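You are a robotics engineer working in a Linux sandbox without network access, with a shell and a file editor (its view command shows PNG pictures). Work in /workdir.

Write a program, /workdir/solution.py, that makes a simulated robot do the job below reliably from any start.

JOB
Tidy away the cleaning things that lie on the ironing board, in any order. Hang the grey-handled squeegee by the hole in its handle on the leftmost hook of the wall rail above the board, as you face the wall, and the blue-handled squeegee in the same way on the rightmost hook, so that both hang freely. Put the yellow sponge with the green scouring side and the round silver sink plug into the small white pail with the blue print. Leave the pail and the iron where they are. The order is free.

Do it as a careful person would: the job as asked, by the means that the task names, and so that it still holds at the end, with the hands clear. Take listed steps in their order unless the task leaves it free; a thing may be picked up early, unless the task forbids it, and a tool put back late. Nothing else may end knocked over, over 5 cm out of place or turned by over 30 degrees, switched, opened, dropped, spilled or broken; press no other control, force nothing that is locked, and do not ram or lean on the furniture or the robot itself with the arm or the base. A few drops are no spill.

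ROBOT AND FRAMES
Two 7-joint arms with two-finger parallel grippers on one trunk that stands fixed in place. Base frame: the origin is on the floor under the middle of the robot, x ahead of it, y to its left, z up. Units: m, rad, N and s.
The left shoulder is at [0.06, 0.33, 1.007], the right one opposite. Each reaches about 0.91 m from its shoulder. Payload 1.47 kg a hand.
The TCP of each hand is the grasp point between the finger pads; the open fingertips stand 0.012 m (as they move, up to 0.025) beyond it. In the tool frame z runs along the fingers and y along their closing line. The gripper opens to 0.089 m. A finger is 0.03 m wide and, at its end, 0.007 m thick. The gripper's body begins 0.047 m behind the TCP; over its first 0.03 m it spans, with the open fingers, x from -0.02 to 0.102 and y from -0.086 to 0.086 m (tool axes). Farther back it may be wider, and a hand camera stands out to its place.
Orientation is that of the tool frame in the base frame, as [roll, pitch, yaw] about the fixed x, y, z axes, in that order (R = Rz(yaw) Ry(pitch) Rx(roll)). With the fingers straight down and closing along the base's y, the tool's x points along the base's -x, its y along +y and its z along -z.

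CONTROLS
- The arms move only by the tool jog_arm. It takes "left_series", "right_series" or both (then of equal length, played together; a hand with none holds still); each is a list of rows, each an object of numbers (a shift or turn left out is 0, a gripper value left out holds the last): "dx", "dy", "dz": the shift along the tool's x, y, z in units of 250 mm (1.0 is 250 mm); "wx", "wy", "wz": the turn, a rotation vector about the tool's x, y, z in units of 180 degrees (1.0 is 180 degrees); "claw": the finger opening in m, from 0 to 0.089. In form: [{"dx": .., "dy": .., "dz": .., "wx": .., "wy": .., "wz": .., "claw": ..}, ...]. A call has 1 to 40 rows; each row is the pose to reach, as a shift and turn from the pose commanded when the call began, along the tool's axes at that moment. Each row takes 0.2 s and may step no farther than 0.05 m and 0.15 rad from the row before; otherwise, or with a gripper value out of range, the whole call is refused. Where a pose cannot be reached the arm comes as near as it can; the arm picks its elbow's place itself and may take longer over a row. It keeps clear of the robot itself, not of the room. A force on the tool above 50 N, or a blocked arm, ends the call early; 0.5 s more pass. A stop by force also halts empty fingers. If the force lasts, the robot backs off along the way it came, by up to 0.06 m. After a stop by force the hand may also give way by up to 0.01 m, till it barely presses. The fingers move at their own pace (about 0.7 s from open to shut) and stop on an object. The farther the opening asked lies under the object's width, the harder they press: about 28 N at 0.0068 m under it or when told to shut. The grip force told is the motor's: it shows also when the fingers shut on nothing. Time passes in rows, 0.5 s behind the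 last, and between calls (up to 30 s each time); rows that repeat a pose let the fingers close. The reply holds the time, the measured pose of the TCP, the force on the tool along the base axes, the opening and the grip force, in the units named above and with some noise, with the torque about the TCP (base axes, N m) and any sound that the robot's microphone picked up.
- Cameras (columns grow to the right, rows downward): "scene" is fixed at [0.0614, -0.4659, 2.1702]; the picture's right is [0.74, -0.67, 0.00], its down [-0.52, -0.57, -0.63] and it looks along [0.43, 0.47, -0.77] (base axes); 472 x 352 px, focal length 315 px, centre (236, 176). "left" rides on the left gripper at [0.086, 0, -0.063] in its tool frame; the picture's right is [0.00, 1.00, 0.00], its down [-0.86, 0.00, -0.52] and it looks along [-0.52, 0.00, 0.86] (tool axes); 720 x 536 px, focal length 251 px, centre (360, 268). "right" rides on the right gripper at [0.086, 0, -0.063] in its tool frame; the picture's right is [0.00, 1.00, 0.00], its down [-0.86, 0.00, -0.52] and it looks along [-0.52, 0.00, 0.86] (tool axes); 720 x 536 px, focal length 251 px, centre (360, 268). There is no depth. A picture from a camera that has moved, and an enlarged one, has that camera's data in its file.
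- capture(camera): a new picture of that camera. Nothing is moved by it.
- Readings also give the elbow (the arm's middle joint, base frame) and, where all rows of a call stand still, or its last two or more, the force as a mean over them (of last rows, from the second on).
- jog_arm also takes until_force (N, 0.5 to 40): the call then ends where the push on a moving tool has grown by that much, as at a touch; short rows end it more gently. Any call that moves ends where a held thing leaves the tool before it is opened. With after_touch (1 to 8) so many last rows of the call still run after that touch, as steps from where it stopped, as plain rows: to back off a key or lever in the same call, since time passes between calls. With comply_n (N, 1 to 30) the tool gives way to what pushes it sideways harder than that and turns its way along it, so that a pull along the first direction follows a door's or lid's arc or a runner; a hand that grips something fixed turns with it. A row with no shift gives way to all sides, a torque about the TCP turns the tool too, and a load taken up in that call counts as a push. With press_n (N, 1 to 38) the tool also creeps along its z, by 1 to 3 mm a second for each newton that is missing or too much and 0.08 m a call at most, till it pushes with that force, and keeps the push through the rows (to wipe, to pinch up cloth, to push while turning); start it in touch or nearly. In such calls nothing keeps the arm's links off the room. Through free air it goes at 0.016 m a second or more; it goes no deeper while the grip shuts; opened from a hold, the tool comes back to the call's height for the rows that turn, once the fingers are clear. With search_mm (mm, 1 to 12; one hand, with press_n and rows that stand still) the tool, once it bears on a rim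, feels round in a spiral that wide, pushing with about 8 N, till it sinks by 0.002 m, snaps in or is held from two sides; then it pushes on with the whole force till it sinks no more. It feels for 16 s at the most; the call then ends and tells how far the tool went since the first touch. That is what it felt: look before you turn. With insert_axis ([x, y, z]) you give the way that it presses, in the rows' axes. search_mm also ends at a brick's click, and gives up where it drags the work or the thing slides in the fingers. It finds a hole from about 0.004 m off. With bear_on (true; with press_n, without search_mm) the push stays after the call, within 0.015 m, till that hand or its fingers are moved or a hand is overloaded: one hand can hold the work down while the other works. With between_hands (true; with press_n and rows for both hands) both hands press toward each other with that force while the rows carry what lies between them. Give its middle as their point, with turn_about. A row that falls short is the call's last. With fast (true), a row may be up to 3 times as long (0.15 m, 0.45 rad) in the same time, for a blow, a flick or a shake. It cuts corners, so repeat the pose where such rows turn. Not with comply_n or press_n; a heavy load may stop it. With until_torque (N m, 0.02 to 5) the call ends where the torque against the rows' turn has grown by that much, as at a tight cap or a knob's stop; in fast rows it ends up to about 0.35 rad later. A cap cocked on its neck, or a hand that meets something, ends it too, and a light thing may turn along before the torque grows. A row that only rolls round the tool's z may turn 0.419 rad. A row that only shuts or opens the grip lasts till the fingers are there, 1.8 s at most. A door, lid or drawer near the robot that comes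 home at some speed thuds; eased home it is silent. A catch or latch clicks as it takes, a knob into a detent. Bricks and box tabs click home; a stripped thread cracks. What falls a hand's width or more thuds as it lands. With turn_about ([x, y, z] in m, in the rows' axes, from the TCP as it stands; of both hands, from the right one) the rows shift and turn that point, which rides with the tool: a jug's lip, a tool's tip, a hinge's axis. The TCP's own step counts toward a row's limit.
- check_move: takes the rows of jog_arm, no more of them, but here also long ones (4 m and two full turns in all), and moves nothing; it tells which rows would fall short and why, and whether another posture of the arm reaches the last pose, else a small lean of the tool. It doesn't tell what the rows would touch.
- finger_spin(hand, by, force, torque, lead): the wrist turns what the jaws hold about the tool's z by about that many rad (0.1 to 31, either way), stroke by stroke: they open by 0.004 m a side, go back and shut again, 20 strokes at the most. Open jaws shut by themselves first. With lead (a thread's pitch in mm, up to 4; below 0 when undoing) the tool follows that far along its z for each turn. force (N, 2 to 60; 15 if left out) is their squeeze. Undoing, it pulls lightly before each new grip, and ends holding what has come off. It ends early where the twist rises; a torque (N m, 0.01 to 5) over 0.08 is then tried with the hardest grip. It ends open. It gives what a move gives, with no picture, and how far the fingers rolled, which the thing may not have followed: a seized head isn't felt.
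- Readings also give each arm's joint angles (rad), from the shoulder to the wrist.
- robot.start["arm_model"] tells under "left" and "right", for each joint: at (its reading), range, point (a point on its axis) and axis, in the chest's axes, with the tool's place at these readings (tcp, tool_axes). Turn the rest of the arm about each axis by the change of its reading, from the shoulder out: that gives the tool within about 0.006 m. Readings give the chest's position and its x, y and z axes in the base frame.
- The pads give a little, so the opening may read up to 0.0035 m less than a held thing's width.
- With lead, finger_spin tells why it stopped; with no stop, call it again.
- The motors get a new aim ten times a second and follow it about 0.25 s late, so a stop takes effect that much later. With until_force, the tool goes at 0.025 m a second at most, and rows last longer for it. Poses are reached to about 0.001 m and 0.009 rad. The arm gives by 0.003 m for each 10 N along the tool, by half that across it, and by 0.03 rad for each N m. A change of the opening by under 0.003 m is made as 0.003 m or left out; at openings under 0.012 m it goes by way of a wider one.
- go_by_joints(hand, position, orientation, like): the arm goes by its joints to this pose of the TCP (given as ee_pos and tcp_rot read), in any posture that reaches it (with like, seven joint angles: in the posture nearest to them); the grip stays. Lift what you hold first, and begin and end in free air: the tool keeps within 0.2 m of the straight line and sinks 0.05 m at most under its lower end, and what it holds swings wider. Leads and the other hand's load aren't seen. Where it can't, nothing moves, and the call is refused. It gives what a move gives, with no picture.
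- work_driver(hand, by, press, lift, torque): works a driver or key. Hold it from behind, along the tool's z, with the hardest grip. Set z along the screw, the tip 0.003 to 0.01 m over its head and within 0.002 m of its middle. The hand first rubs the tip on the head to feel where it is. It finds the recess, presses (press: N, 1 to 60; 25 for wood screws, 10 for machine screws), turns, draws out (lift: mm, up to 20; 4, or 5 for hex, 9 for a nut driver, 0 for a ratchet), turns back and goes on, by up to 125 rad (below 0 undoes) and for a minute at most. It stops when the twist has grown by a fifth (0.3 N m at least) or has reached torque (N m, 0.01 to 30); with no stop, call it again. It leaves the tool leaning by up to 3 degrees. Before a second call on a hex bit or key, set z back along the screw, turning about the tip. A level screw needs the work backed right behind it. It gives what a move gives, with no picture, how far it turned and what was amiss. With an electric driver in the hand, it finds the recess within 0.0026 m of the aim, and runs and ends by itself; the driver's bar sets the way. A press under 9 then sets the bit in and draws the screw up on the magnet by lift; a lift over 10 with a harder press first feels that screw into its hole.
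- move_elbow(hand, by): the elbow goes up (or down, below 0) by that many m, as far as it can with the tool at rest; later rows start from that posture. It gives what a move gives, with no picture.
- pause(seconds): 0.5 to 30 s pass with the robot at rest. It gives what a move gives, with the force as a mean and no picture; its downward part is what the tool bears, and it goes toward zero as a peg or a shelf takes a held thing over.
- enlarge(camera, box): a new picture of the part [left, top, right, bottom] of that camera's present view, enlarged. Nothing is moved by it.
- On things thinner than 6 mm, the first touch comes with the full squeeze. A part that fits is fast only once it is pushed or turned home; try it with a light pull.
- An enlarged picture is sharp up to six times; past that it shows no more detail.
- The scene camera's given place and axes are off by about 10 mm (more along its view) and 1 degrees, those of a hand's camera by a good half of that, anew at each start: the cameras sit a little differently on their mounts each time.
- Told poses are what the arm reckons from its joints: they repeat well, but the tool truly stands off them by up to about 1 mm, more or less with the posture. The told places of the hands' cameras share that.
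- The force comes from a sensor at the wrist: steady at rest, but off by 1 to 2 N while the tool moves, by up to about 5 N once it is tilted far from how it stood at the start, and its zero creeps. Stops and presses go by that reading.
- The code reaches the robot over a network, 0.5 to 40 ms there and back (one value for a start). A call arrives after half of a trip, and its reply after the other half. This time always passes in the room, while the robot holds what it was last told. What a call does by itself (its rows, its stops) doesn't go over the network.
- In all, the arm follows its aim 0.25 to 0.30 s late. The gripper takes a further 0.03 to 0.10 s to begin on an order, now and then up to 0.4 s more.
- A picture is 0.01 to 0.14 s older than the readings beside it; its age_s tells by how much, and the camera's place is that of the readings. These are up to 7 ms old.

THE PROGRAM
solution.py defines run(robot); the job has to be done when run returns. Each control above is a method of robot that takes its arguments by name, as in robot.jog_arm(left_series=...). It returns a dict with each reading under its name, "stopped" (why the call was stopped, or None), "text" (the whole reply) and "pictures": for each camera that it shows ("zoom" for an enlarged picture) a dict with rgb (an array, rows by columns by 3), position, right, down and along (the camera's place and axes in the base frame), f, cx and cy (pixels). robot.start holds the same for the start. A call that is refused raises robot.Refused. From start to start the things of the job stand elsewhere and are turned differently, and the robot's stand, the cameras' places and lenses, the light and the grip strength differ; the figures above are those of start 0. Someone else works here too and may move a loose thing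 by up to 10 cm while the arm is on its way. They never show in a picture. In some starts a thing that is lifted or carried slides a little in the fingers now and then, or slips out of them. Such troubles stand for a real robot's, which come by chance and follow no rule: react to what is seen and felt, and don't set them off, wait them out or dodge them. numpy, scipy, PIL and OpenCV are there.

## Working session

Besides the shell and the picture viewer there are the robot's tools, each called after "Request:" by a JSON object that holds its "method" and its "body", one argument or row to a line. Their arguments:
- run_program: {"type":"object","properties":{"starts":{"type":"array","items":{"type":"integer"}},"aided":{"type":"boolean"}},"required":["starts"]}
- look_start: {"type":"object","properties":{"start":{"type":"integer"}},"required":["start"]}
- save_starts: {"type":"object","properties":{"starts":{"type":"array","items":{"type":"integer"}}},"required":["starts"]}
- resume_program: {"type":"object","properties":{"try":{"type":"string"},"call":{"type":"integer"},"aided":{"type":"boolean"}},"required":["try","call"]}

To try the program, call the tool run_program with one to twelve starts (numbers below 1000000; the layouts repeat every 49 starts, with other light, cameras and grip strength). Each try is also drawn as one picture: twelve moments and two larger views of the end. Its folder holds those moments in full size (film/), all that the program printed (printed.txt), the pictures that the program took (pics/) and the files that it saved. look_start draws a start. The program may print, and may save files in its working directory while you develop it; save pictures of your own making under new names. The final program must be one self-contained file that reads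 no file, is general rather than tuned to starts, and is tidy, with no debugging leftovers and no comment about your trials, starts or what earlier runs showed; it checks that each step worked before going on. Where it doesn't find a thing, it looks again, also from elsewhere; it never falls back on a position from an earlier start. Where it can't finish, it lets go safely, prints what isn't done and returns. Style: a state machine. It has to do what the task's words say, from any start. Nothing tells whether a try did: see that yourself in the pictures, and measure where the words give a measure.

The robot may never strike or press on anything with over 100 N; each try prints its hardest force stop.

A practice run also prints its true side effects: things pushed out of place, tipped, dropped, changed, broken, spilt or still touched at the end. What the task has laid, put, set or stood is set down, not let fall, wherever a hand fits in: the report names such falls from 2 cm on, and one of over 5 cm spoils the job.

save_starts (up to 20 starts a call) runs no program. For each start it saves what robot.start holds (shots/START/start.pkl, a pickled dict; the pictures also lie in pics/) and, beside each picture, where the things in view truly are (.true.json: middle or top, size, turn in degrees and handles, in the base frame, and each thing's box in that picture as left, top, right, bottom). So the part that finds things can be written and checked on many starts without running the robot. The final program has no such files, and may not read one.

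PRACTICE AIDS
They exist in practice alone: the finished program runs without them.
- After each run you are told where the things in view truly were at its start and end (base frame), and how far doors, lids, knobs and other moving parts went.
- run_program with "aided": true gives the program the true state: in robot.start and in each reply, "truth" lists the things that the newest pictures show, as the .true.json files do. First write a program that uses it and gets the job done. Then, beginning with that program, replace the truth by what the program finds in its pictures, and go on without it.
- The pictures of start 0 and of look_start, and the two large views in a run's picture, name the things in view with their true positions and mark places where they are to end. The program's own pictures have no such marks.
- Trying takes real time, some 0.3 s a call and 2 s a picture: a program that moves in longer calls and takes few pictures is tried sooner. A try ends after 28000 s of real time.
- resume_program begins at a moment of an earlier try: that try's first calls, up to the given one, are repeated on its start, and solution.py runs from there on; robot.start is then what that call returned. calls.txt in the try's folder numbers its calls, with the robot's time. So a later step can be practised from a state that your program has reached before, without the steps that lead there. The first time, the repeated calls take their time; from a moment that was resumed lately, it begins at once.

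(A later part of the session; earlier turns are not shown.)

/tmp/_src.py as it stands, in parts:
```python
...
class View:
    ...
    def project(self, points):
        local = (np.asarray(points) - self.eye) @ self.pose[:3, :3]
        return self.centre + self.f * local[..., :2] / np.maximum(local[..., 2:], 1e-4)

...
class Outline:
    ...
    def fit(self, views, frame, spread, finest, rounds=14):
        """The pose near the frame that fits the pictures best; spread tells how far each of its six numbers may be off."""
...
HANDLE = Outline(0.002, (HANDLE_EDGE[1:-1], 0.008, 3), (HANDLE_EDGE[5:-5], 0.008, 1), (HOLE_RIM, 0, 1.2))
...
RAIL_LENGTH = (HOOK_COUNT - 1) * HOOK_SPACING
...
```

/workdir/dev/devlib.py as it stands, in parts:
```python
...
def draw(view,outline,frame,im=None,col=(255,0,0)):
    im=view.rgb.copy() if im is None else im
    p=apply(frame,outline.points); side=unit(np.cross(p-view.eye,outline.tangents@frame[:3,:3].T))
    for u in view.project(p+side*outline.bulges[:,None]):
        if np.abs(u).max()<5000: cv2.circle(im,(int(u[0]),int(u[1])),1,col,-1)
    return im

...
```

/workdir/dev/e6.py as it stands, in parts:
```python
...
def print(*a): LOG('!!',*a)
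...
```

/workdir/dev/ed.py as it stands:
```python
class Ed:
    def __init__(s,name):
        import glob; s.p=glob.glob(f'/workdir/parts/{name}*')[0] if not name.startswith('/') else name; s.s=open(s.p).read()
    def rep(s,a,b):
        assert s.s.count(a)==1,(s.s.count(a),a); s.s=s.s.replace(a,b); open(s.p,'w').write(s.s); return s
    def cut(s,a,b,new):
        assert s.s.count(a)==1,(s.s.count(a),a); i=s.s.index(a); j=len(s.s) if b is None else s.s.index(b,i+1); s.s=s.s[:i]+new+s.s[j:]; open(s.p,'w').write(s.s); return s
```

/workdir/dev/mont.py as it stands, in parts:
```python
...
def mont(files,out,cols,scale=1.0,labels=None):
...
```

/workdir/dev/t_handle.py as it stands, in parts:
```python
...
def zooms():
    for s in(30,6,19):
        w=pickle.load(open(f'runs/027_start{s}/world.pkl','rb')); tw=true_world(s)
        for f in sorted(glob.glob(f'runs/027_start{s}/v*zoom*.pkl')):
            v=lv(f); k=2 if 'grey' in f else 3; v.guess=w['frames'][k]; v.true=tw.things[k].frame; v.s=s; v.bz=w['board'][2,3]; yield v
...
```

View /workdir/start0/pics/000_scene.png

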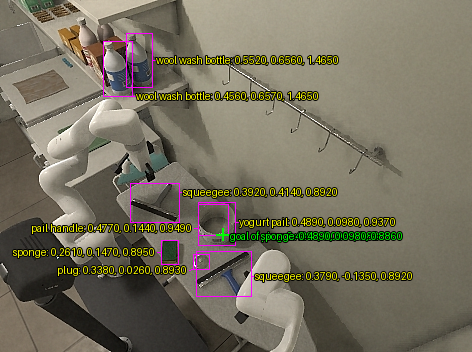

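```bash
cd /workdir && cat dev/devlib.py dev/t_handle.py dev/vh.py dev/joints.py dev/t_plan.py; ls runs/026_start30 | head -30; ls shots | wc -l
```

```text
import sys,glob,pickle,json,time,os
sys.path.insert(0,'/workdir/dev')
from mont import mont
src=''.join(open(f).read() for f in sorted(glob.glob('/workdir/parts/p[1-9]*.py')))+'\nnp.set_printoptions(precision=4,suppress=True,linewidth=200)\nfrom PIL import Image\n'
open('/tmp/_src.py','w').write(src)
exec(compile(src,'/tmp/_src.py','exec'))
_View=View
def View(p,mount=None,cast=0.0): return _View(p,np.zeros(6) if mount is None else mount,cast)
def loadv(path,mount=None):
    d=pickle.load(open(path,'rb')); t=d['told']
    v=View(dict(rgb=d['rgb'],position=t[:3,3],right=t[:3,0],along=t[:3,2],f=d['f'],cx=d['centre'][0],cy=d['centre'][1]),d.get('mount') if mount is None else mount); v.extra=d['extra']; v.tool=d.get('tool'); v.clear=d.get('clear',v.clear); return v
def shot(s):
    d=pickle.load(open(f'/workdir/shots/{s}/start.pkl','rb')); t=json.load(open(f'/workdir/shots/{s}/pics/000_scene.true.json'))['things']
    return d,t
class Fake:
    class Refused(Exception): pass
    def __init__(s,start,truth=None):
        s.start=dict(start); s.start['truth']=truth; s.kin={h:Kinematics(start,h) for h in HANDS}; s.q={h:s.kin[h].rest.copy() for h in HANDS}; s.gap={h:0.089 for h in HANDS}; s.calls=0; s.travelled=0; s.log=[]
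        s.cam={h:inverse(s.kin[h].tool)@View(start['pictures'][h]).told for h in HANDS}
    def rep(s):
        s.calls+=1; r=dict(stopped=None,pictures={},clock=0,truth=s.start['truth'])
        for h in HANDS:
            T=s.kin[h].tool_pose(s.q[h])[0]; r[h+'_ee_pos']=T[:3,3].tolist(); r[h+'_tcp_rot']=Rotation.from_matrix(T[:3,:3]).as_euler('xyz').tolist()
            r[h+'_joint angles']=s.q[h].tolist(); r[h+'_finger_gap']=s.gap[h]; r[h+'_ft_force']=[0,0,0]; r[h+'_ft_torque']=[0,0,0]
        return r
    def jog_arm(s,left_series=None,right_series=None,**kw):
        for h,rows in(('left',left_series),('right',right_series)):
            if not rows: continue
            T0=s.kin[h].tool_pose(s.q[h])[0]
            for r in rows:
                T=T0@twist(np.array([r.get(k,0) for k in('dx','dy','dz','wx','wy','wz')])*[.25,.25,.25,np.pi,np.pi,np.pi])
                q,ok=s.kin[h].solve(T,s.q[h][None],15,0.0); s.q[h]=q[0]
                if not ok[0]: print('fake: row short',h)
                if 'claw' in r: s.gap[h]=max(r['claw'],0.027)
        return s.rep()
    def go_by_joints(s,hand,position,orientation,like):
        s.travelled+=np.linalg.norm((s.q[hand]-like)*JOINT_WEIGHTS); s.q[hand]=np.array(like); return s.rep()
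    def pause(s,seconds): return s.rep()
    def pic(s,h):
        T=s.kin[h].tool_pose(s.q[h])[0]@s.cam[h]; return dict(s.start['pictures'][h],position=T[:3,3],right=T[:3,0],down=T[:3,1],along=T[:3,2])
    def capture(s,camera): return dict(s.rep(),pictures={camera:s.pic(camera)})
    def enlarge(s,camera,box): return dict(s.rep(),pictures={'zoom':s.pic(camera)})

def alltruth(s):
    T={}
    for cam in('scene','left','right'):
        for x in json.load(open(f'/workdir/shots/{s}/pics/000_{cam}.true.json'))['things']:
            T.setdefault(x['name'],{})[tuple(x.get('centre',x.get('top')))]=x
    return {k:list(v.values()) for k,v in T.items()}
def startviews(d):
    out=[]
    for h in HANDS:
        T=pose(d[h+'_ee_pos'],Rotation.from_euler('xyz',d[h+'_tcp_rot']).as_matrix())
        out.append(View(d['pictures'][h]).hide(moved_balls(T,hand_balls(0.089)[:-3])))
    return out
def draw(view,outline,frame,im=None,col=(255,0,0)):
    im=view.rgb.copy() if im is None else im
    p=apply(frame,outline.points); side=unit(np.cross(p-view.eye,outline.tangents@frame[:3,:3].T))
    for u in view.project(p+side*outline.bulges[:,None]):
        if np.abs(u).max()<5000: cv2.circle(im,(int(u[0]),int(u[1])),1,col,-1)
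    return im

def note(*a): print('  #',*a)
def lv(path,mount=None,cast=None):
    d=pickle.load(open(path,'rb')); t=d['told']
    v=View(dict(rgb=cv2.imdecode(d['rgb'],1),position=t[:3,3],right=t[:3,0],along=t[:3,2],f=d['f'],cx=d['centre'][0],cy=d['centre'][1]),d['mount'] if mount is None else mount,d['cast'] if cast is None else cast)
    v.tool=d['tool']; v.truth=d['truth']; v.gap=d['gap']; v.name=os.path.basename(path)
    [v.hide_hull(apply(v.tool,h)) for h in finger_hulls(d['gap'])]; v.hide(d['other']); v.clear[int(v.centre[1]+0.95*v.f):]=0; return v
class TR:
    def found(*a): pass
    def save(*a): pass
def true_world(s,board=None):
    T=alltruth(s); b=pickle.load(open('/workdir/dev/boards.pkl','rb'))[s].copy(); b[2,3]=0.879; w=World(b)
    L=T.get('left laundry hook rail hook'); R=T.get('right laundry hook rail hook')
    yaw=np.radians((L or R)[0]['yaw']+90); l=np.array(L[0]['top']) if L else np.array(R[0]['top'])+0.5*heading(yaw+np.pi/2)
    w.rail=level(l,yaw)
    for th,n in((w.pail,'yogurt pail'),(w.plug,'plug'),(w.sponge,'sponge')): x=T[n][0]; th.frame=level([*x['centre'][:2],.879],np.radians(x['yaw']))
    sq=sorted(T['squeegee'],key=lambda x:-apply(inverse(b),x['centre'])[1])
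    for th,x in zip(w.things[2:],sq): th.frame=level([*x['centre'][:2],.893],np.radians(x['yaw']-90))@pose([0.078,0,0])
    return w
from devlib import *
def zooms():
    for s in(30,6,19):
        w=pickle.load(open(f'runs/027_start{s}/world.pkl','rb')); tw=true_world(s)
        for f in sorted(glob.glob(f'runs/027_start{s}/v*zoom*.pkl')):
            v=lv(f); k=2 if 'grey' in f else 3; v.guess=w['frames'][k]; v.true=tw.things[k].frame; v.s=s; v.bz=w['board'][2,3]; yield v
if __name__=='__main__':
  V=list(zooms())
  for g in range(0,len(V),3):
    vs=V[g:g+3]; v=vs[-1]
    m=HANDLE.fit(vs,v.guess,[0.002,0.002,0.002,0,0,0.01],0.0003,18)
    f=HANDLE.fit([v],m,[0.003,0.0015,0.003,0.01,0.04,0.01],0.0003,18)
    print(v.s,v.name[5:-4],'bz %.4f'%v.bz,'multi-true',(untwist(inverse(v.true)@m)[:3]*1e3).round(1),'mono-multi',(untwist(inverse(m)@f)*1e3).round(1),'cam',(apply(inverse(m),v.eye)*1e3).round(0),'q %.2f'%HANDLE.quality([v],f,0.0003))
from devlib import *
# vh.py run cols scale n... : zooms with the handle fitted anew (red)
r=glob.glob(f'runs/{sys.argv[1]}*')[0]; ims=[];L=[]
for n in sys.argv[4:]:
    f=glob.glob(f'{r}/v{int(n):03d}*')[0]; v=lv(f); im=v.rgb.copy(); d=pickle.load(open(f,'rb'))
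    fr=locate_handle(v,v.tool@d['held'])
    if fr is not None: draw(v,HANDLE,fr,im)
    ims.append(im); L.append(v.name)
mont(ims,'view/a.png',int(sys.argv[2]),float(sys.argv[3]),L)
from devlib import *
np.set_printoptions(precision=2)
def recs(pat):
    for f in sorted(glob.glob(f'runs/{pat}*/joints.pkl')):
        with open(f,'rb') as h:
            while True:
                try: r=pickle.load(h); r['run']=f.split('/')[1]; yield r
                except EOFError: break
if __name__=='__main__':
  R=list(recs(sys.argv[1])); print(len(R)); d,t=shot(6); K={h:Kinematics(d,h) for h in HANDS}
  off=np.array([posture_distance(r['q'],r['like']) for r in R if 'q' in r and not r['stopped']]); print(np.percentile(off,[50,90,99]))
  for r in R:
    if 'refused' in r or(not r['stopped'] and posture_distance(r['q'],r['like'])>0.3):
        k=K[r['hand']]; print(r['run'],r['hand'][0],r['q0'],r['like'],r.get('q'),'clear %.3f'%k.clearance(r['like'][None],hand_balls(r['gap']),[])[0],k.tool_pose(r['like'])[0,:3,3])
  L=np.array([r['like'] for r in R if 'q' in r and posture_distance(r['q'],r['like'])<0.3]); print(L.min(0),L.max(0)); print(K['left'].limits.T)
from devlib import *
for s in eval(sys.argv[1]):
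    d,t=shot(s); rig=Rig(Fake(d,t)); w=true_world(s); out=f'{s:2d}'; t0=time.time(); shifts=0
    while shifts<4:
        todo=[th for th in w.things if not th.done]; plan=None; U={}
        if not todo: break
        for th in todo:
            if th is w.sponge and not w.plug.done: continue
            U[th]={a:useful_grips(w,a,th) for a in rig.arms.values()}; plan=plan_direct(w,th,U[th])
            if plan: break
        if not plan:
            for th in U:
                plan=plan_shift(w,th,U[th],rig.random)
                if plan: break
        if not plan: out+=' STUCK '+str([(th.name,[len(g) for g in U[th].values()]) for th in U]); break
        lean=np.degrees(np.arctan2(plan.grip.pose[2,0],abs(plan.grip.pose[2,2])))
        out+=' | %s%s %s %.0f c%.1f'%('SHIFT ' if plan.place is not None else '',plan.thing.name[:4],plan.arm.hand[0],lean,plan.cost)
        if plan.place is None: plan.thing.done=True; plan.thing.lying=False
        else: plan.thing.frame=plan.place; shifts+=1
    print(out,'%.0fs'%(time.time()-t0),flush=True)
calls.txt
film
film.png
joints.pkl
log.txt
pics
printed.txt
solution.py
v001_start_left.pkl
v002_start_right.pkl
v003_calibrate_right.pkl
v004_calibrate_right.pkl
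v005_calibrate_right.pkl
v006_calibrate_right.pkl
v007_find_rail_right.pkl
v008_find_rail_right.pkl
v009_calibrate_left.pkl
v010_calibrate_left.pkl
v011_calibrate_left.pkl
v012_calibrate_left.pkl
v013_survey_left.pkl
v014_survey_left.pkl
v015_survey_right.pkl
v016_survey_right.pkl
v017_align_right.pkl
v018_align_right.pkl
v019_put_in_pail_right.pkl
v020_check_pail_right.pkl
v021_align_right.pkl
v022_align_right.pkl
49
```

```bash
cd /workdir && python - <<'E'
import sys; sys.path.insert(0,'dev')
from ed import Ed
Ed('p7').rep('-RAIL_LENGTH - 0.55','-RAIL_LENGTH - 0.42').rep('[3, -1.25, 2]','[3, -1.10, 2]')
E
nproc; (cd /workdir && for r in "range(0,13)" "range(13,25)" "range(25,37)" "range(37,49)"; do OMP_NUM_THREADS=1 OPENBLAS_NUM_THREADS=1 python dev/t_plan.py "$r" > /tmp/plan_$(echo $r | tr -dc 0-9).txt 2>&1 & done; sleep 1); python dev/t_handle.py
```

```text
2
30 zoomgrey_left bz 0.8789 multi-true [ 0.6 -0.3  0.5] mono-multi [ -3.1   0.3   3.9   5.   61.  -20. ] cam [-67.   4. 114.] q 0.38
30 zoomblue_right bz 0.8789 multi-true [ 1.5  0.5 -1. ] mono-multi [ 0.4  0.  -0.8  2.9  0.3  0.2] cam [-72.   3. 130.] q 0.43
30 zoomblue_right bz 0.8789 multi-true [ 1.2  0.3 -0.4] mono-multi [-0.   0.  -0.1  4.1 21.2 -1.5] cam [-109.    3.  126.] q 0.45
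6 zoomgrey_left bz 0.8790 multi-true [ 0.9 -0.8  0.3] mono-multi [ 0.1 -0.  -0.3  1.1  2.7  0.7] cam [-69.   3. 123.] q 0.40
6 zoomblue_right bz 0.8790 multi-true [ 1.  -0.7 -0.3] mono-multi [  0.6   0.1  -0.9   4.8 -13.6  -0.8] cam [-70. -11. 124.] q 0.44
6 zoomblue_right bz 0.8790 multi-true [ 0.9 -0.5 -0.2] mono-multi [ 0.3 -0.  -0.4  0.8 13.8  0.5] cam [-106.  -11.  121.] q 0.45
19 zoomgrey_left bz 0.8794 multi-true [0.7 0.7 1.5] mono-multi [-3.   0.3  3.5  1.2 71.8 13.9] cam [-67.   2. 118.] q 0.39
19 zoomblue_left bz 0.8794 multi-true [0.2 0.5 0.6] mono-multi [ 0.3  0.2 -0.4  3.3 -6.8 -0.1] cam [-69.   2. 118.] q 0.44
19 zoomblue_right bz 0.8794 multi-true [-0.7  0.4  1.5] mono-multi [ 0.7  0.  -1.1  2.2  0.7 -1.8] cam [-64.  -1. 121.] q 0.39
```

```bash
cd /workdir && cat > dev/t_h2.py <<'E'
from t_handle import *
V=list(zooms()); ims=[];L=[]
for g in (0,9,18,3):
    vs=V[g:g+3]; v=vs[-1]
    m=HANDLE.fit(vs,v.guess,[0.002,0.002,0.002,0,0,0.01],0.0003,18)
    f=HANDLE.fit([v],m,[0.003,0.0015,0.003,0.01,0.04,0.01],0.0003,18)
    im=v.rgb.copy(); draw(v,HANDLE,m,im,(0,255,0)); draw(v,HANDLE,f,im,(255,0,0))
    c=v.project(m[:3,3]).astype(int); x0=max(c[0]-200,0); y0=max(c[1]-150,0)
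    ims.append(cv2.resize(im[y0:y0+400,x0:x0+400],(640,640))); L.append(v.name+str(v.s)); print(v.f)
mont(ims,'view/a.png',2,1,L)
E
python dev/t_h2.py
```

```text
705.6
757.1
728.4
802.2
```

View /workdir/view/a.png

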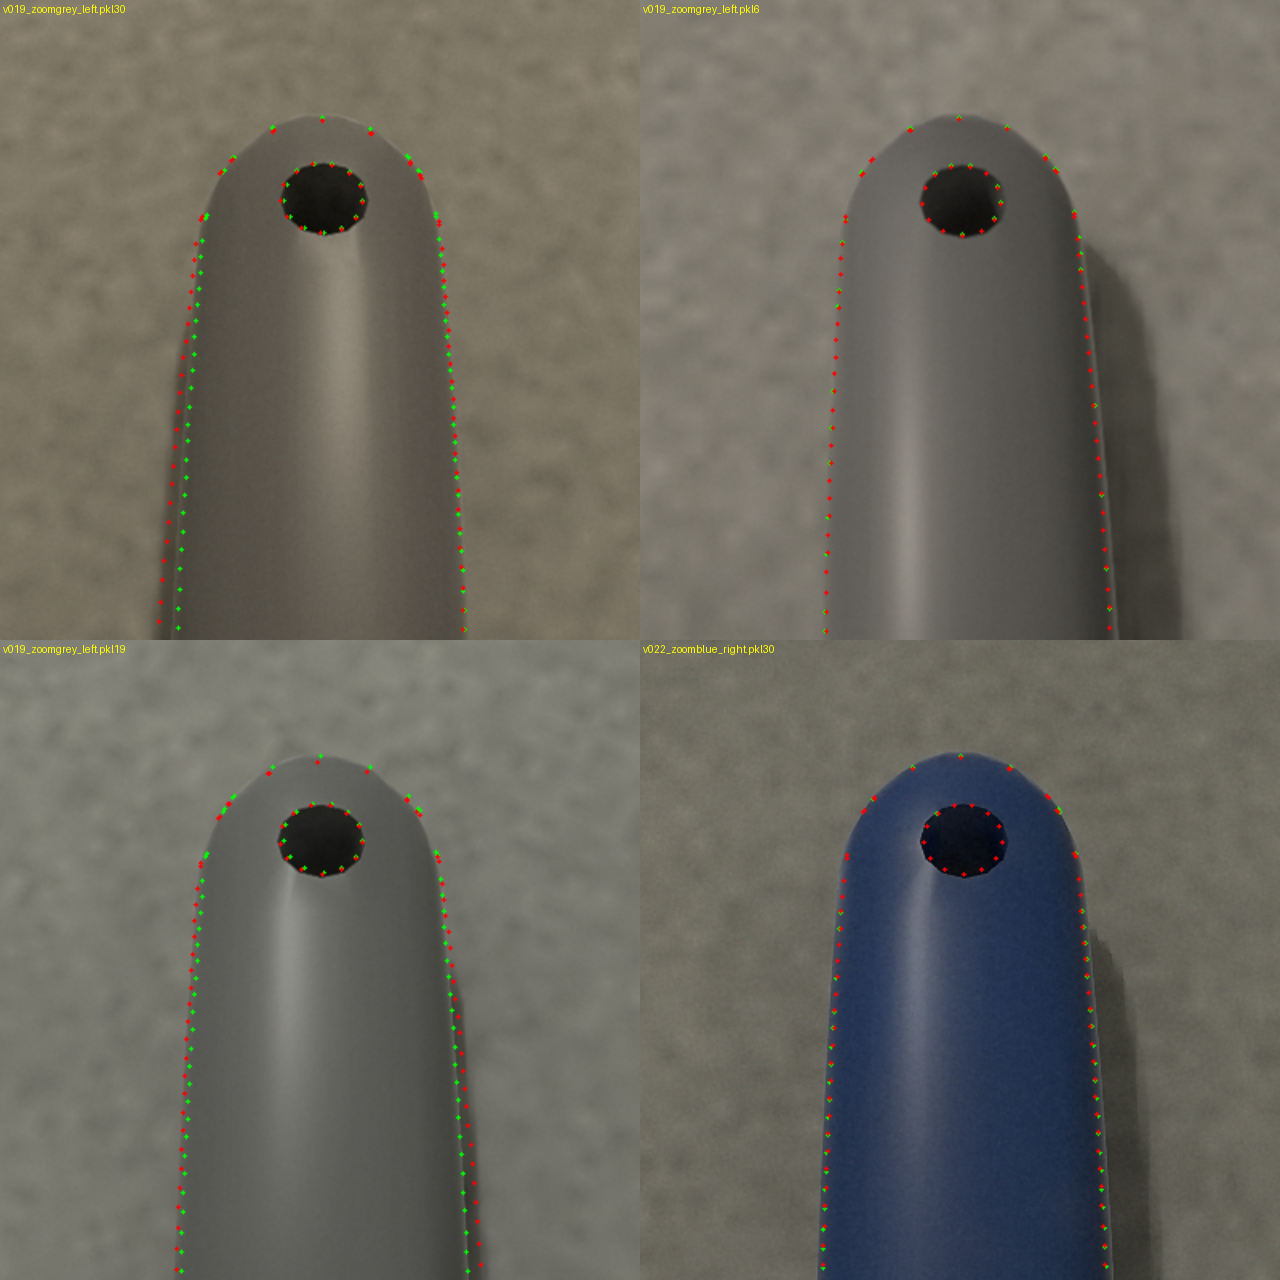

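```bash
cd /workdir && python dev/joints.py 02[3-6] 2>&1 | cut -c1-220; python dev/joints.py 027 | cut -c1-220; grep -c go_by_joints runs/02[36]*/calls.txt; wc -l runs/02[36]*/calls.txt; sleep 200; cat /tmp/plan_*.txt | cut -c1-200
```

```text
640
[0.04 0.12 0.23]
026_start30 r [ 2.19 -0.92 -0.85  1.93 -0.45  1.75 -2.3 ] [ 2.09 -0.92 -0.79  1.82 -0.38  1.51 -1.97] [ 1.78 -0.7  -0.75  1.83 -0.1   1.44 -2.21] clear 0.172 [ 0.33 -0.05  1.23]
026_start30 l [ 0.62  0.05 -0.02  1.52  0.07  2.03 -0.93] [ 0.4   0.05  0.14  1.54  0.19  1.99 -1.35] [ 0.57  0.05 -0.04  1.54  0.19  2.   -1.36] clear 0.128 [0.36 0.1  1.12]
026_start30 l [ 0.57  0.05 -0.04  1.54  0.19  2.   -1.36] [ 0.79  0.06 -0.31  1.55  0.29  1.98 -1.65] [ 0.54  0.05 -0.05  1.55  0.28  1.97 -1.64] clear 0.129 [0.36 0.09 1.12]
026_start6 r [ 0.05 -1.34  0.5   2.66  0.21  1.28  1.46] [ 0.23 -1.63  0.33  2.86  0.31  1.18  1.28] [ 0.83 -1.49  0.09  2.86 -0.32  1.18  1.84] clear 0.049 [ 0.26 -0.2   1.08]
026_start6 r [-0.06 -1.28  0.37  2.57  1.77  0.33 -1.92] [-0.06 -1.14  0.62  2.48  1.33 -0.08 -1.56] [ 0.6  -0.78  0.41  2.35  1.5  -0.67 -2.05] clear 0.063 [ 0.35 -0.14  1.38]
026_start6 r [ 0.59 -0.38 -0.23  1.77 -1.71 -0.61  0.85] [ 0.45 -0.48 -0.12  1.81 -1.3  -0.24  0.74] None clear 0.145 [ 0.43 -0.09  1.54]
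026_start6 r [ 0.59 -0.38 -0.23  1.77 -1.71 -0.61  0.85] [ 0.39 -0.49 -0.09  1.82 -1.23 -0.25  0.69] None clear 0.144 [ 0.43 -0.1   1.55]
[-1.07 -1.69 -2.2   0.93 -2.35 -1.14 -2.75] [2.53 0.93 1.24 2.85 2.52 2.57 2.46]
[[-3.05 -2.02 -3.05 -0.05 -3.05 -1.66 -3.05]
 [ 3.05  2.06  3.05  3.16  3.05  3.11  3.05]]
2275
[0.05 0.14 0.6 ]
027_start19 l [ 1.09 -0.9  -0.79  1.37  0.12  1.3  -0.49] [ 1.3  -1.07 -1.    1.41 -0.05  1.79 -0.35] [ 1.01 -0.52 -1.38  1.38  0.51  1.92 -0.81] clear 0.142 [0.41 0.47 1.29]
027_start19 l [ 0.89 -0.96 -0.58  1.95 -0.92  1.01 -1.06] [ 0.83 -0.98 -0.7   1.87 -1.45  0.93 -0.87] [ 0.63 -0.85 -0.71  1.87 -1.26  0.74 -0.92] clear 0.189 [0.46 0.64 1.41]
027_start19 l [ 0.63 -0.85 -0.71  1.87 -1.26  0.74 -0.92] [ 0.73 -0.99 -0.81  1.79 -1.95  0.81 -0.69] [ 0.29 -0.62 -0.86  1.75 -1.65  0.37 -0.56] clear 0.186 [0.38 0.77 1.46]
027_start19 l [-0.73  0.03 -0.09  1.95 -0.09  0.53  1.05] [-0.39 -0.05 -0.15  2.08  0.1   0.3   0.66] [-0.57 -0.05  0.03  2.09  0.14  0.29  0.63] clear 0.158 [0.58 0.64 1.1 ]
027_start19 l [-0.26 -0.09  0.48  1.08  0.53 -0.17 -0.58] [ 0.09 -0.01  0.37  1.07  0.62 -0.41 -0.24] [-0.09 -0.02  0.53  1.09  0.57 -0.41 -0.17] clear 0.146 [0.48 0.23 1.75]
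027_start19 l [ 0.44 -0.11 -0.02  1.56 -0.4  -0.37 -0.35] [ 0.76 -0.1  -0.08  1.5  -0.26 -0.77 -0.29] [ 0.55 -0.1   0.1   1.5  -0.27 -0.77 -0.25] clear 0.135 [0.36 0.02 1.67]
027_start19 l [ 0.43 -0.67 -1.27  1.66  1.15  1.   -0.24] [ 0.56 -0.96 -1.12  1.44  1.46  1.03 -0.57] [ 0.39 -0.59 -1.42  1.46  1.89  1.39 -0.54] clear 0.183 [0.2  0.76 1.58]
027_start19 l [-0.23 -1.    0.26  2.4  -1.84 -0.7  -1.36] [-0.47 -1.26  0.15  2.5  -1.82 -0.65 -1.15] [-0.14 -1.19  0.16  2.4  -2.31 -0.4  -0.73] clear 0.097 [0.34 0.19 1.3 ]
027_start19 l [-0.49 -0.42  1.02  2.12 -0.75 -0.73 -0.36] [-0.29 -0.47  0.83  2.43 -0.52 -1.13 -0.51] [ 1.95 -0.84 -0.77  2.27 -3.01  0.4   1.11] clear 0.094 [ 0.33 -0.08  1.3 ]
027_start19 l [ 1.55 -1.03 -0.95  2.12 -0.31  0.15  2.08] [ 1.64 -1.16 -0.9   2.05 -0.07  0.82  2.63] [ 1.18 -0.71 -0.83  2.01  0.69  0.99  2.11] clear 0.165 [0.47 0.16 1.3 ]
027_start19 l [ 1.37 -0.91 -0.76  2.82 -1.56  0.32  1.44] [ 1.27 -1.03 -0.88  2.48 -1.42  0.29  1.77] [ 1.12 -0.91 -0.83  2.5  -1.24  0.13  1.67] clear 0.138 [0.5  0.18 1.21]
027_start19 l [ 0.9  -0.64 -0.79  2.11 -2.09  0.05 -0.85] [ 0.96 -0.88 -0.98  2.17 -2.08  0.48  0.05] [ 0.71 -0.63 -0.91  2.11 -2.15  0.24  0.32] clear 0.171 [0.58 0.5  1.27]
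027_start19 l [ 2.04 -0.39 -0.89  1.01 -0.18 -0.23 -1.67] [ 1.77 -0.35 -1.09  1.08 -0.32 -0.27 -0.82] [ 1.82 -0.39 -0.94  1.1   0.12 -0.27 -1.41] clear 0.190 [0.44 0.28 1.79]
027_start19 l [ 1.48  0.09 -0.64  1.26  1.35  0.58  1.93] [ 1.7   0.1  -0.61  1.44  1.77  0.9   2.32] [ 1.51  0.09 -0.4   1.44  1.74  0.88  2.32] clear 0.073 [ 0.2  -0.3   1.42]
027_start19 l [ 1.39  0.26 -0.44  1.12 -0.1   1.15 -2.59] [ 1.64 -0.02 -0.54  1.05  0.06  1.31 -2.24] [ 1.43 -0.02 -0.34  1.06  0.06  1.3  -2.24] clear 0.062 [ 0.3  -0.15  1.43]
027_start19 l [ 1.18 -1.04 -0.47  1.85 -0.62  1.26 -1.83] [ 1.12 -1.28 -0.6   1.75 -0.65  0.88 -2.7 ] [ 0.85 -1.1  -0.68  1.77 -0.19  0.76 -2.98] clear 0.170 [0.41 0.53 1.48]
027_start19 l [ 1.34 -0.89 -1.39  1.13 -0.18  1.85  0.84] [ 1.14 -1.05 -1.22  1.13 -0.09  1.78 -0.02] [ 1.09 -0.88 -1.44  1.13  0.14  1.79 -0.17] clear 0.141 [0.38 0.68 1.27]
027_start19 l [ 1.09 -0.88 -1.44  1.13  0.14  1.79 -0.17] [ 0.93 -1.21 -1.07  1.14 -0.    1.71 -0.89] [ 0.84 -1.   -1.33  1.14  0.3   1.74 -1.08] clear 0.158 [0.28 0.73 1.32]
027_start19 l [ 0.54 -1.08 -1.07  2.27  2.25  0.7   2.63] [ 0.47 -1.04 -0.99  2.29  1.75  0.24  2.01] [ 0.24 -0.78 -0.95  2.32  1.81  0.53  2.12] clear 0.115 [0.44 0.67 1.24]
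027_start19 l [ 0.96 -1.15 -0.77  1.39 -1.01  1.28 -1.34] [ 0.92 -1.13 -0.59  1.47 -0.86  1.91 -1.6 ] [ 0.43 -0.8  -0.79  1.53 -0.37  1.62 -1.92] clear 0.136 [0.29 0.66 1.3 ]
027_start19 r [ 0.22  0.03  0.25  1.42 -0.62 -0.46  2.63] [-0.05 -0.    0.35  1.57 -0.37 -0.61  2.46] [ 0.14  0.    0.16  1.56 -0.38 -0.61  2.47] clear 0.165 [ 0.56 -0.09  1.57]
027_start19 r [ 0.14  0.    0.16  1.56 -0.38 -0.61  2.47] [-0.33 -0.03  0.46  1.71 -0.12 -0.76  2.28] [ 0.07 -0.03  0.08  1.71 -0.12 -0.76  2.27] clear 0.150 [ 0.59 -0.22  1.55]
027_start19 r [ 0.06 -0.11  0.79  1.72 -1.06  0.92  1.49] [ 0.32  0.01  0.66  1.7  -1.11  0.62  2.51] [ 0.12  0.02  0.86  1.71 -1.11  0.62  2.52] clear 0.117 [0.48 0.16 1.25]
027_start19 r [ 0.82 -0.08 -0.92  1.77 -0.88  0.63  0.6 ] [ 1.19 -0.01 -1.05  1.62 -0.88  0.11  1.11] [ 0.86 -0.01 -0.73  1.62 -0.88  0.1   1.11] clear 0.206 [ 0.7  -0.21  1.39]
027_start19 r [ 1.51 -0.2  -0.84  1.44  1.44  1.61  2.23] [ 1.81  0.08 -0.99  1.29  1.42  1.53  2.12] [ 1.56  0.05 -0.7   1.3   1.38  1.5   2.12] clear 0.092 [0.18 0.2  1.42]
027_start19 r [ 1.71 -0.08 -1.36  1.28  1.52  2.12 -1.21] [ 1.92  0.05 -1.58  1.45  1.82  2.11 -1.31] [ 1.77 -0.01 -1.36  1.45  1.74  2.05 -1.32] clear 0.113 [0.27 0.03 1.46]
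027_start19 r [ 1.09 -1.   -0.57  2.22 -1.38  0.26 -0.67] [ 1.42 -1.28 -0.48  2.15 -1.49  0.44 -0.9 ] [ 1.18 -1.16 -0.51  2.17 -1.26  0.21 -0.98] clear 0.172 [ 0.38 -0.26  1.5 ]
027_start19 r [ 1.33 -1.29 -0.61  2.07  0.15 -0.05  0.63] [ 1.4  -1.36 -0.68  2.02  0.79 -0.18  1.49] [ 0.18 -0.49 -0.62  1.95  2.06  0.94  1.21] clear 0.152 [ 0.5  -0.5   1.48]
027_start19 r [ 1.11 -0.09 -0.84  1.73  2.    0.68 -0.56] [ 1.36 -0.01 -0.92  1.59  2.11  1.23 -0.03] [ 1.17 -0.01 -0.73  1.58  2.12  1.24 -0.03] clear 0.173 [0.48 0.06 1.48]
027_start19 r [ 0.83  0.02 -0.97  1.18  1.43  2.06  0.89] [ 0.92  0.03 -1.34  0.97  1.08  2.48  1.34] [ 0.68  0.01 -1.06  0.98  1.05  2.45  1.36] clear 0.053 [ 0.35 -0.24  1.38]
027_start30 l [ 0.56 -0.21 -0.13  1.42 -0.09  1.94 -1.14] [ 0.64  0.05 -0.37  1.32 -0.    2.05 -0.21] [ 0.44  0.05 -0.16  1.31 -0.01  2.06 -0.2 ] clear 0.110 [0.44 0.22 1.19]
027_start30 l [ 0.14 -0.62 -0.97  1.89  0.01  1.35  2.52] [ 0.27 -0.77 -0.95  1.98  0.51  1.32  1.75] [ 0.11 -0.62 -0.9   1.96  0.67  1.41  1.63] clear 0.161 [0.38 0.55 1.25]
027_start30 l [ 0.11 -0.62 -0.9   1.96  0.67  1.41  1.63] [ 0.4  -0.92 -0.92  2.07  1.01  1.29  0.98] [ 0.18 -0.7  -0.9   2.04  1.2   1.51  0.89] clear 0.143 [0.38 0.48 1.36]
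027_start30 l [ 0.42 -0.63 -0.86  1.32 -1.63 -0.82 -0.52] [ 0.49 -0.79 -0.92  1.59 -1.39 -0.55 -0.87] [ 0.17 -0.51 -1.    1.54 -1.2  -0.86 -0.67] clear 0.169 [0.28 0.59 1.64]
027_start30 l [ 0.49 -0.76 -0.44  1.2  -0.05  1.35  0.55] [ 0.48 -1.03 -0.54  1.26 -0.5   1.09  0.28] [ 0.08 -0.8  -0.74  1.28  0.17  1.03 -0.05] clear 0.188 [0.15 0.7  1.58]
027_start30 l [-0.52 -0.37 -0.66  1.52  1.37  1.18  0.16] [-0.75 -0.33 -0.8   1.68  1.89  1.42 -0.57] [ 1.15 -0.53 -2.67  0.68 -1.29 -1.39  2.88] clear 0.178 [0.18 0.74 1.55]
027_start30 l [ 0.79 -0.8  -1.27  1.75 -1.17  0.25  0.5 ] [ 0.93 -1.14 -1.13  1.79 -1.17  0.15  0.96] [ 1.08 -0.37 -2.03  1.38 -1.7  -0.72  2.26] clear 0.173 [0.46 0.75 1.4 ]
027_start30 r [ 1.64 -0.02 -0.47  1.65 -0.3  -0.24 -1.79] [ 1.27 -0.   -0.28  1.39 -0.3  -0.5  -1.67] [ 1.48 -0.   -0.5   1.39 -0.29 -0.49 -1.68] clear 0.089 [0.3  0.13 1.64]
027_start30 r [ 1.48 -0.   -0.5   1.39 -0.29 -0.49 -1.68] [ 1.    0.01 -0.2   1.13 -0.3  -0.75 -1.56] [ 1.34  0.01 -0.55  1.13 -0.31 -0.75 -1.54] clear 0.103 [ 0.26 -0.02  1.76]
027_start30 r [-0.11  0.18  0.13  1.31 -1.06  1.9   0.81] [-0.22  0.09  0.37  1.25 -1.45  1.82 -0.15] [-0.03  0.08  0.16  1.25 -1.43  1.8  -0.16] clear 0.137 [ 0.51 -0.54  1.41]
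027_start30 r [-0.03  0.08  0.16  1.25 -1.43  1.8  -0.16] [-0.25 -0.    0.51  1.2  -1.82  1.73 -1.12] [ 0.05 -0.    0.21  1.2  -1.82  1.73 -1.12] clear 0.154 [ 0.46 -0.48  1.57]
027_start30 r [ 0.05 -0.    0.21  1.2  -1.82  1.73 -1.12] [-0.   -0.04  0.5   1.52 -1.82  1.55 -0.75] [ 0.18 -0.04  0.33  1.52 -1.83  1.56 -0.75] clear 0.151 [ 0.57 -0.31  1.48]
027_start30 r [-0.07 -0.03  0.94  2.05 -1.49  0.62  0.25] [-0.28  0.03  1.04  1.93 -1.15  0.    0.51] [-0.1   0.02  0.85  1.94 -1.11 -0.01  0.48] clear 0.162 [0.49 0.16 1.19]
027_start30 r [-0.47 -0.05  0.3   1.75  0.69  0.08  0.12] [-0.71 -0.1   0.25  1.72  1.2   0.31 -0.09] [-0.52 -0.1   0.08  1.73  1.18  0.3  -0.09] clear 0.175 [ 0.63 -0.6   1.35]
027_start30 r [-0.71 -0.01  0.22  2.02 -2.32  1.33 -2.19] [-0.51 -0.03 -0.06  2.07 -2.17  1.01 -2.05] [-0.74 -0.03  0.16  2.07 -2.17  1.01 -2.05] clear 0.179 [ 0.49 -0.77  1.22]
027_start30 r [-0.47  0.15  0.1   1.29 -0.54  0.94  1.04] [-0.45  0.05 -0.13  1.39 -0.12  0.76  0.25] [-0.65  0.05  0.08  1.4  -0.13  0.75  0.26] clear 0.214 [ 0.59 -0.69  1.33]
027_start30 r [-0.53 -0.04  0.16  1.18  2.19  0.95 -0.34] [-0.36  0.06 -0.17  1.21  2.21  1.3  -0.93] [-0.59  0.06  0.08  1.21  2.2   1.29 -0.94] clear 0.188 [ 0.56 -0.41  1.64]
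027_start30 r [ 0.12  0.1  -0.85  1.57  0.39  0.92  1.01] [ 0.36  0.   -1.09  1.72  0.21  0.9   1.33] [ 0.14  0.01 -0.87  1.72  0.22  0.9   1.32] clear 0.189 [ 0.52 -0.7   1.15]
027_start30 r [ 0.22  0.1  -0.86  1.69  0.37 -0.15 -0.73] [ 0.06  0.02 -0.73  1.56  0.24  0.23 -0.64] [ 0.25  0.02 -0.92  1.56  0.26  0.24 -0.65] clear 0.200 [ 0.58 -0.74  1.39]
027_start30 r [-0.21 -0.04 -0.44  1.35  0.75  0.18 -0.89] [-0.47  0.04 -0.3   1.29  0.81  0.47 -1.89] [-0.28  0.05 -0.5   1.29  0.84  0.47 -1.9 ] clear 0.209 [ 0.54 -0.74  1.49]
027_start30 r [ 0.85 -0.79 -0.63  2.    0.93  0.48  0.62] [ 1.01 -0.93 -0.73  2.02  0.58  0.96  0.87] [ 0.83 -0.81 -0.69  2.    0.78  1.06  0.74] clear 0.155 [ 0.44 -0.26  1.37]
027_start30 r [ 0.83 -0.81 -0.69  2.    0.78  1.06  0.74] [ 1.15 -1.06 -0.81  2.03  0.26  1.44  1.1 ] [ 0.8  -0.78 -0.76  2.    0.56  1.58  0.82] clear 0.161 [ 0.36 -0.26  1.26]
027_start30 r [-0.05  0.05 -0.02  0.94 -0.57  0.96 -1.37] [ 0.16  0.02 -0.15  1.01 -0.05  1.38 -1.62] [-0.02  0.02  0.04  1.01 -0.06  1.39 -1.61] clear 0.180 [ 0.59 -0.33  1.4 ]
027_start30 r [-0.02  0.02  0.04  1.01 -0.06  1.39 -1.61] [ 0.28 -0.01 -0.18  1.09  0.45  1.8  -1.86] [ 0.01 -0.01  0.09  1.1   0.46  1.79 -1.87] clear 0.147 [ 0.49 -0.17  1.33]
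027_start30 r [-0.15 -0.76 -0.78  2.1   1.61  1.9  -0.3 ] [ 0.19 -0.91 -0.88  2.01  1.78  1.3  -0.11] [-0.09 -0.68 -0.85  2.02  1.98  1.57 -0.04] clear 0.147 [ 0.26 -0.58  1.53]
027_start30 r [ 2.08 -0.01 -0.59  1.83  1.76 -0.16 -0.58] [ 2.18 -0.03 -0.91  1.79  1.56 -0.48 -0.24] [ 1.88 -0.03 -0.62  1.8   1.56 -0.46 -0.23] clear 0.092 [0.41 0.17 1.27]
027_start6 l [ 0.96 -1.08 -0.18  2.27 -0.07  1.1  -0.5 ] [ 1.04 -1.08 -0.11  2.5   0.11  0.63 -0.02] [ 0.72 -1.07  0.06  2.48  0.54  0.72 -0.34] clear 0.110 [0.27 0.05 1.27]
027_start6 l [ 0.06 -1.1  -0.51  1.92 -0.11  0.8   2.34] [ 0.18 -1.11 -0.74  1.71 -0.42  1.36  2.68] [-0.19 -0.81 -0.8   1.72  0.05  1.28  2.35] clear 0.176 [0.18 0.72 1.33]
027_start6 l [-0.46 -0.06  1.13  1.57  1.34  1.63  0.89] [-0.63 -0.01  1.31  1.73  1.82  1.87  0.38] None clear 0.134 [ 0.22 -0.13  1.39]
027_start6 l [ 0.09 -0.95 -0.25  1.45  0.74  1.37  1.95] [ 0.24 -1.18 -0.58  1.42  0.58  1.3   2.23] [-0.33 -0.69 -1.    1.35  1.41  1.83  1.95] clear 0.177 [0.07 0.53 1.59]
027_start6 l [ 0.25 -0.37 -1.7   1.71  1.62  1.57 -0.99] [ 0.23 -0.54 -1.56  1.66  1.21  1.41 -0.31] [ 0.26 -0.38 -1.73  1.65  1.36  1.56 -0.34] clear 0.180 [0.24 0.81 1.33]
027_start6 l [ 1.83 -0.08 -1.07  1.07  0.55  1.18 -1.04] [ 2.24 -0.03 -1.36  0.95  0.55  0.95 -1.11] [ 1.83  0.   -1.    0.94  0.61  0.97 -1.13] clear 0.098 [ 0.34 -0.12  1.58]
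027_start6 l [ 0.19 -0.62 -0.1   1.61  0.14  0.14 -1.42] [ 0.33 -0.66 -0.07  1.87  0.04 -0.52 -1.56] [ 0.68 -0.68 -0.1   1.83  0.41 -0.56 -2.16] clear 0.172 [0.31 0.3  1.7 ]
027_start6 l [-0.67 -1.01 -0.18  2.05 -0.02  1.18  1.13] [-0.68 -1.17 -0.19  2.29 -0.43  0.79  0.6 ] [-0.23 -1.25 -0.25  2.24 -0.89  1.04  0.92] clear 0.085 [0.19 0.61 1.37]
027_start6 r [-0.38 -0.53 -0.78  2.37  1.03  1.94 -0.94] [-0.55 -0.44 -0.86  2.61  1.52  1.87 -0.43] None clear 0.074 [ 0.32 -0.54  1.2 ]
027_start6 r [ 0.59 -0.76 -0.78  2.14  0.87  1.38 -0.04] [ 0.88 -0.89 -0.8   2.17  1.07  1.48  0.7 ] [ 0.72 -0.77 -0.76  2.16  1.17  1.62  0.64] clear 0.131 [ 0.33 -0.22  1.35]
027_start6 r [ 0.12 -0.07 -0.82  2.43  1.86  2.32  2.09] [ 0.08 -0.03 -0.44  2.2   1.94  2.27  1.19] [ 0.27 -0.03 -0.62  2.2   1.94  2.27  1.19] clear 0.093 [ 0.45 -0.24  1.3 ]
027_start6 r [ 0.27 -0.03 -0.62  2.2   1.94  2.27  1.19] [ 0.03  0.01 -0.06  1.98  2.03  2.23  0.3 ] [ 0.41  0.01 -0.44  1.98  2.03  2.24  0.3 ] clear 0.088 [ 0.43 -0.12  1.36]
027_start6 r [ 1.    0.21  0.06  1.14 -0.12  1.97 -0.95] [ 1.17  0.06 -0.09  1.4  -0.23  2.04 -1.51] [ 0.98  0.06  0.11  1.4  -0.24  2.04 -1.49] clear 0.083 [ 0.29 -0.02  1.16]
027_start6 r [ 0.1  -0.11  0.26  1.11  0.73 -0.84 -0.72] [ 0.13  0.   -0.12  1.    0.91 -0.89 -1.02] [-0.07  0.    0.09  1.    0.91 -0.89 -1.02] clear 0.136 [ 0.37 -0.51  1.73]
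027_start6 r [ 0.12  0.1  -0.46  0.91  1.07 -0.93 -1.3 ] [-0.12 -0.01 -0.23  1.15  0.98 -0.91 -1.09] [ 0.1  -0.01 -0.46  1.14  0.98 -0.92 -1.09] clear 0.133 [ 0.32 -0.64  1.67]
027_start6 r [ 0.11 -0.12 -0.44  1.05  1.06 -0.83 -1.09] [ 0.08 -0.05 -0.03  1.04  1.06 -0.47 -0.99] [ 0.28 -0.05 -0.21  1.02  1.09 -0.47 -1.04] clear 0.175 [ 0.46 -0.47  1.73]
027_start6 r [ 0.28 -0.05 -0.21  1.02  1.09 -0.47 -1.04] [ 0.1   0.01  0.35  1.03  1.04 -0.11 -0.89] [ 0.45  0.01 -0.01  1.03  1.08 -0.1  -0.92] clear 0.151 [ 0.54 -0.2   1.7 ]
027_start6 r [-0.28 -0.7   0.85  1.97 -1.49 -0.19  1.32] [-0.25 -0.94  0.78  2.14 -1.43  0.04  0.48] [ 0.25 -0.63  0.63  2.14 -1.71  0.47  0.48] clear 0.049 [0.36 0.08 1.34]
027_start6 r [-0.12 -1.11  0.89  2.59 -1.99  1.32 -2.28] [-0.07 -1.16  0.74  2.61 -1.44  1.06 -2.14] [ 0.24 -0.94  0.63  2.61 -1.59  1.38 -2.12] clear 0.081 [ 0.35 -0.23  1.31]
027_start6 r [ 2.08 -0.11 -1.61  0.89 -0.4  -0.27  1.65] [ 2.07 -0.03 -1.94  0.84 -0.12 -0.82  2.01] [ 1.89 -0.03 -1.76  0.84 -0.13 -0.82  2.01] clear 0.143 [ 0.25 -0.3   1.83]
027_start6 r [ 0.54 -0.94 -0.71  2.21 -0.86 -0.13 -0.27] [ 0.51 -0.96 -0.99  2.13 -1.15 -0.66 -1.04] [-0.04 -0.43 -0.91  2.03 -1.04 -1.17 -0.61] clear 0.159 [ 0.35 -0.58  1.49]
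027_start6 r [-0.22 -0.25  0.56  1.43  1.76  1.64  1.5 ] [-0.28 -0.06  0.68  1.27  2.02  2.16  1.59] [-0.1  -0.05  0.51  1.26  2.    2.15  1.59] clear 0.101 [ 0.18 -0.02  1.56]
027_start6 r [-0.08 -1.24  0.45  2.56 -0.73  0.57 -0.94] [-0.08 -1.3   0.7   2.7  -0.45  0.98 -1.35] [ 0.14 -1.14  0.59  2.68 -0.7   1.12 -1.15] clear 0.064 [ 0.34 -0.27  1.15]
[-1.16 -1.58 -2.63  0.7  -2.48 -1.36 -2.68] [2.57 0.92 1.41 2.84 2.45 2.55 2.7 ]
[[-3.05 -2.02 -3.05 -0.05 -3.05 -1.66 -3.05]
 [ 3.05  2.06  3.05  3.16  3.05  3.11  3.05]]
runs/023_start18/calls.txt:274
runs/023_start30/calls.txt:338
runs/023_start39/calls.txt:299
runs/023_start6/calls.txt:441
runs/026_start18/calls.txt:115
runs/026_start30/calls.txt:231
runs/026_start39/calls.txt:151
runs/026_start6/calls.txt:141
  464 runs/023_start18/calls.txt
  523 runs/023_start30/calls.txt
  521 runs/023_start39/calls.txt
  601 runs/023_start6/calls.txt
  282 runs/026_start18/calls.txt
  850 runs/026_start30/calls.txt
  404 runs/026_start39/calls.txt
  340 runs/026_start6/calls.txt
 3985 total
 0 | sink l 18 c0.7 | spon r 0 c0.9 | grey l 48 c3.2 | SHIFT blue r 0 c1.9 | blue r 54 c0.9 40s
 1 | sink r 18 c0.6 | spon l 0 c0.7 | grey l 48 c3.0 | blue r 48 c1.3 24s
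 2 | sink r 18 c0.6 | spon l 25 c1.4 | grey l 48 c2.8 | blue r 54 c0.9 23s
 3 | sink r 18 c0.7 | spon l 0 c0.8 | blue r 48 c2.0 | SHIFT grey l 18 c3.9 | grey l 60 c1.4 41s
 4 | sink r 18 c0.5 | spon r 12 c1.2 | grey l 54 c2.1 | SHIFT blue r 0 c2.5 | blue r 54 c1.1 37s
 5 | sink r 18 c0.7 | spon r 0 c0.6 | blue r 54 c1.1 | SHIFT grey l 0 c3.7 | grey l 60 c1.4 42s
 6 | sink l 18 c0.5 | spon r 0 c0.8 | grey l 48 c2.6 | blue r 54 c1.1 26s
 7 | sink r 18 c0.6 | spon r 0 c0.8 | grey l 60 c2.6 | SHIFT blue r 0 c2.7 | blue r 54 c1.1 31s
 8 | sink r 18 c1.0 | spon l -12 c1.0 | grey l 48 c2.2 | blue r 54 c1.0 27s
 9 | sink r 18 c0.6 | spon l 0 c0.8 | blue r 54 c1.1 | SHIFT grey l 35 c4.4 | grey r 60 c1.6 40s
13 | sink l 18 c0.6 | spon l 0 c0.8 | SHIFT grey l 18 c3.9 | grey l 60 c1.4 | SHIFT blue r 0 c2.7 | blue r 54 c1.1 46s
14 | sink r 18 c0.6 | spon r 25 c1.9 | grey l 60 c2.3 | blue r 60 c1.3 22s
15 | sink r 18 c0.9 | spon r 0 c0.7 | blue r 48 c2.1 | SHIFT grey l 0 c2.3 | grey l 54 c0.9 40s
16 | sink l 18 c0.6 | spon r 0 c1.0 | grey l 54 c1.5 | blue r 54 c0.9 22s
17 | sink r 18 c0.6 | spon l 0 c0.8 | blue r 48 c2.3 | SHIFT grey l 0 c4.0 | grey l 60 c1.5 43s
18 | sink r 18 c0.9 | spon r 0 c0.8 | SHIFT grey r 35 c5.7 | grey r 60 c1.7 | SHIFT blue r 0 c1.7 | blue r 54 c0.7 33s
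19 | sink r 18 c0.8 | spon r 0 c1.2 | SHIFT grey l 0 c5.7 | grey l 66 c2.7 | SHIFT blue r 0 c5.6 | blue r 66 c2.6 22s
20 | sink r 18 c0.6 | spon r 0 c0.8 | blue r 54 c1.1 | SHIFT grey l 0 c3.6 | grey l 60 c1.4 40s
21 | sink r 18 c0.6 | spon l 0 c0.8 | grey l 54 c2.6 | blue r 60 c1.0 24s
22 | sink r 18 c0.6 | spon l 0 c0.7 | blue r 60 c1.9 | SHIFT grey l 0 c4.8 | grey l 66 c2.2 27s
25 | sink r 18 c0.5 | spon l 25 c1.5 | SHIFT grey l 0 c3.1 | grey l 54 c1.3 | SHIFT blue r 0 c2.1 | blue r 54 c0.8 58s
26 | sink l 18 c0.6 | spon r 40 c1.9 | grey l 66 c2.4 | blue r 60 c2.3 19s
27 | sink r 18 c0.6 | spon r 0 c0.8 | blue r 54 c1.7 | SHIFT grey l 0 c2.5 | grey l 60 c1.0 37s
28 | sink l 18 c0.5 | spon r 0 c0.9 | blue r 48 c1.7 | SHIFT grey l 0 c3.0 | grey l 48 c1.4 41s
29 | sink l 18 c0.6 | spon r -12 c1.0 | blue r 54 c0.9 | SHIFT grey l -18 c3.6 | grey l 54 c1.3 41s
30 | sink r 18 c0.7 | spon r 0 c0.7 | blue r 60 c1.7 | SHIFT grey l 0 c5.6 | grey l 66 c2.6 24s
31 | sink l 18 c0.6 | spon l 12 c0.7 | SHIFT grey l 18 c3.6 | grey l 60 c1.4 | SHIFT blue r 0 c2.1 | blue r 54 c0.8 53s
32 | sink l 18 c0.5 | spon r 0 c0.8 | blue r 54 c1.3 | SHIFT grey l 0 c3.7 | grey l 60 c1.6 39s
37 | sink r 18 c0.5 | spon l -12 c0.8 | grey l 54 c2.1 | blue r 54 c1.3 28s
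38 | sink r 18 c0.6 | spon l 0 c0.9 | blue r 48 c1.5 | SHIFT grey l 0 c3.7 | grey l 54 c1.4 41s
39 | sink r 18 c0.7 | spon l 25 c1.4 | SHIFT grey l 0 c2.2 | grey l 54 c1.0 | SHIFT blue r 18 c2.4 | blue r 54 c0.8 54s
40 | sink l 18 c0.6 | spon l 0 c0.7 | grey l 60 c2.4 | blue r 48 c2.2 24s
41 | sink r 18 c0.6 | spon r 40 c2.1 | blue r 54 c1.0 | SHIFT grey l 35 c4.5 | grey r 60 c1.7 26s
42 | sink r 18 c1.0 | spon r 0 c0.8 | blue r 54 c0.9 | SHIFT grey l -18 c2.9 | grey l 60 c1.1 40s
43 | sink r 30 c1.2 | spon r 0 c0.7 | grey l 48 c2.4 | blue r 48 c2.0 27s
44 | sink r 18 c0.7 | spon l 12 c0.7 | blue r 48 c3.2 | SHIFT grey l -18 c3.5 | grey l 54 c1.4 44s
45 | sink l 18 c0.6 | spon l 0 c1.2 | blue r 48 c2.5 | SHIFT grey l 0 c2.3 | grey l 54 c1.0 39s
```

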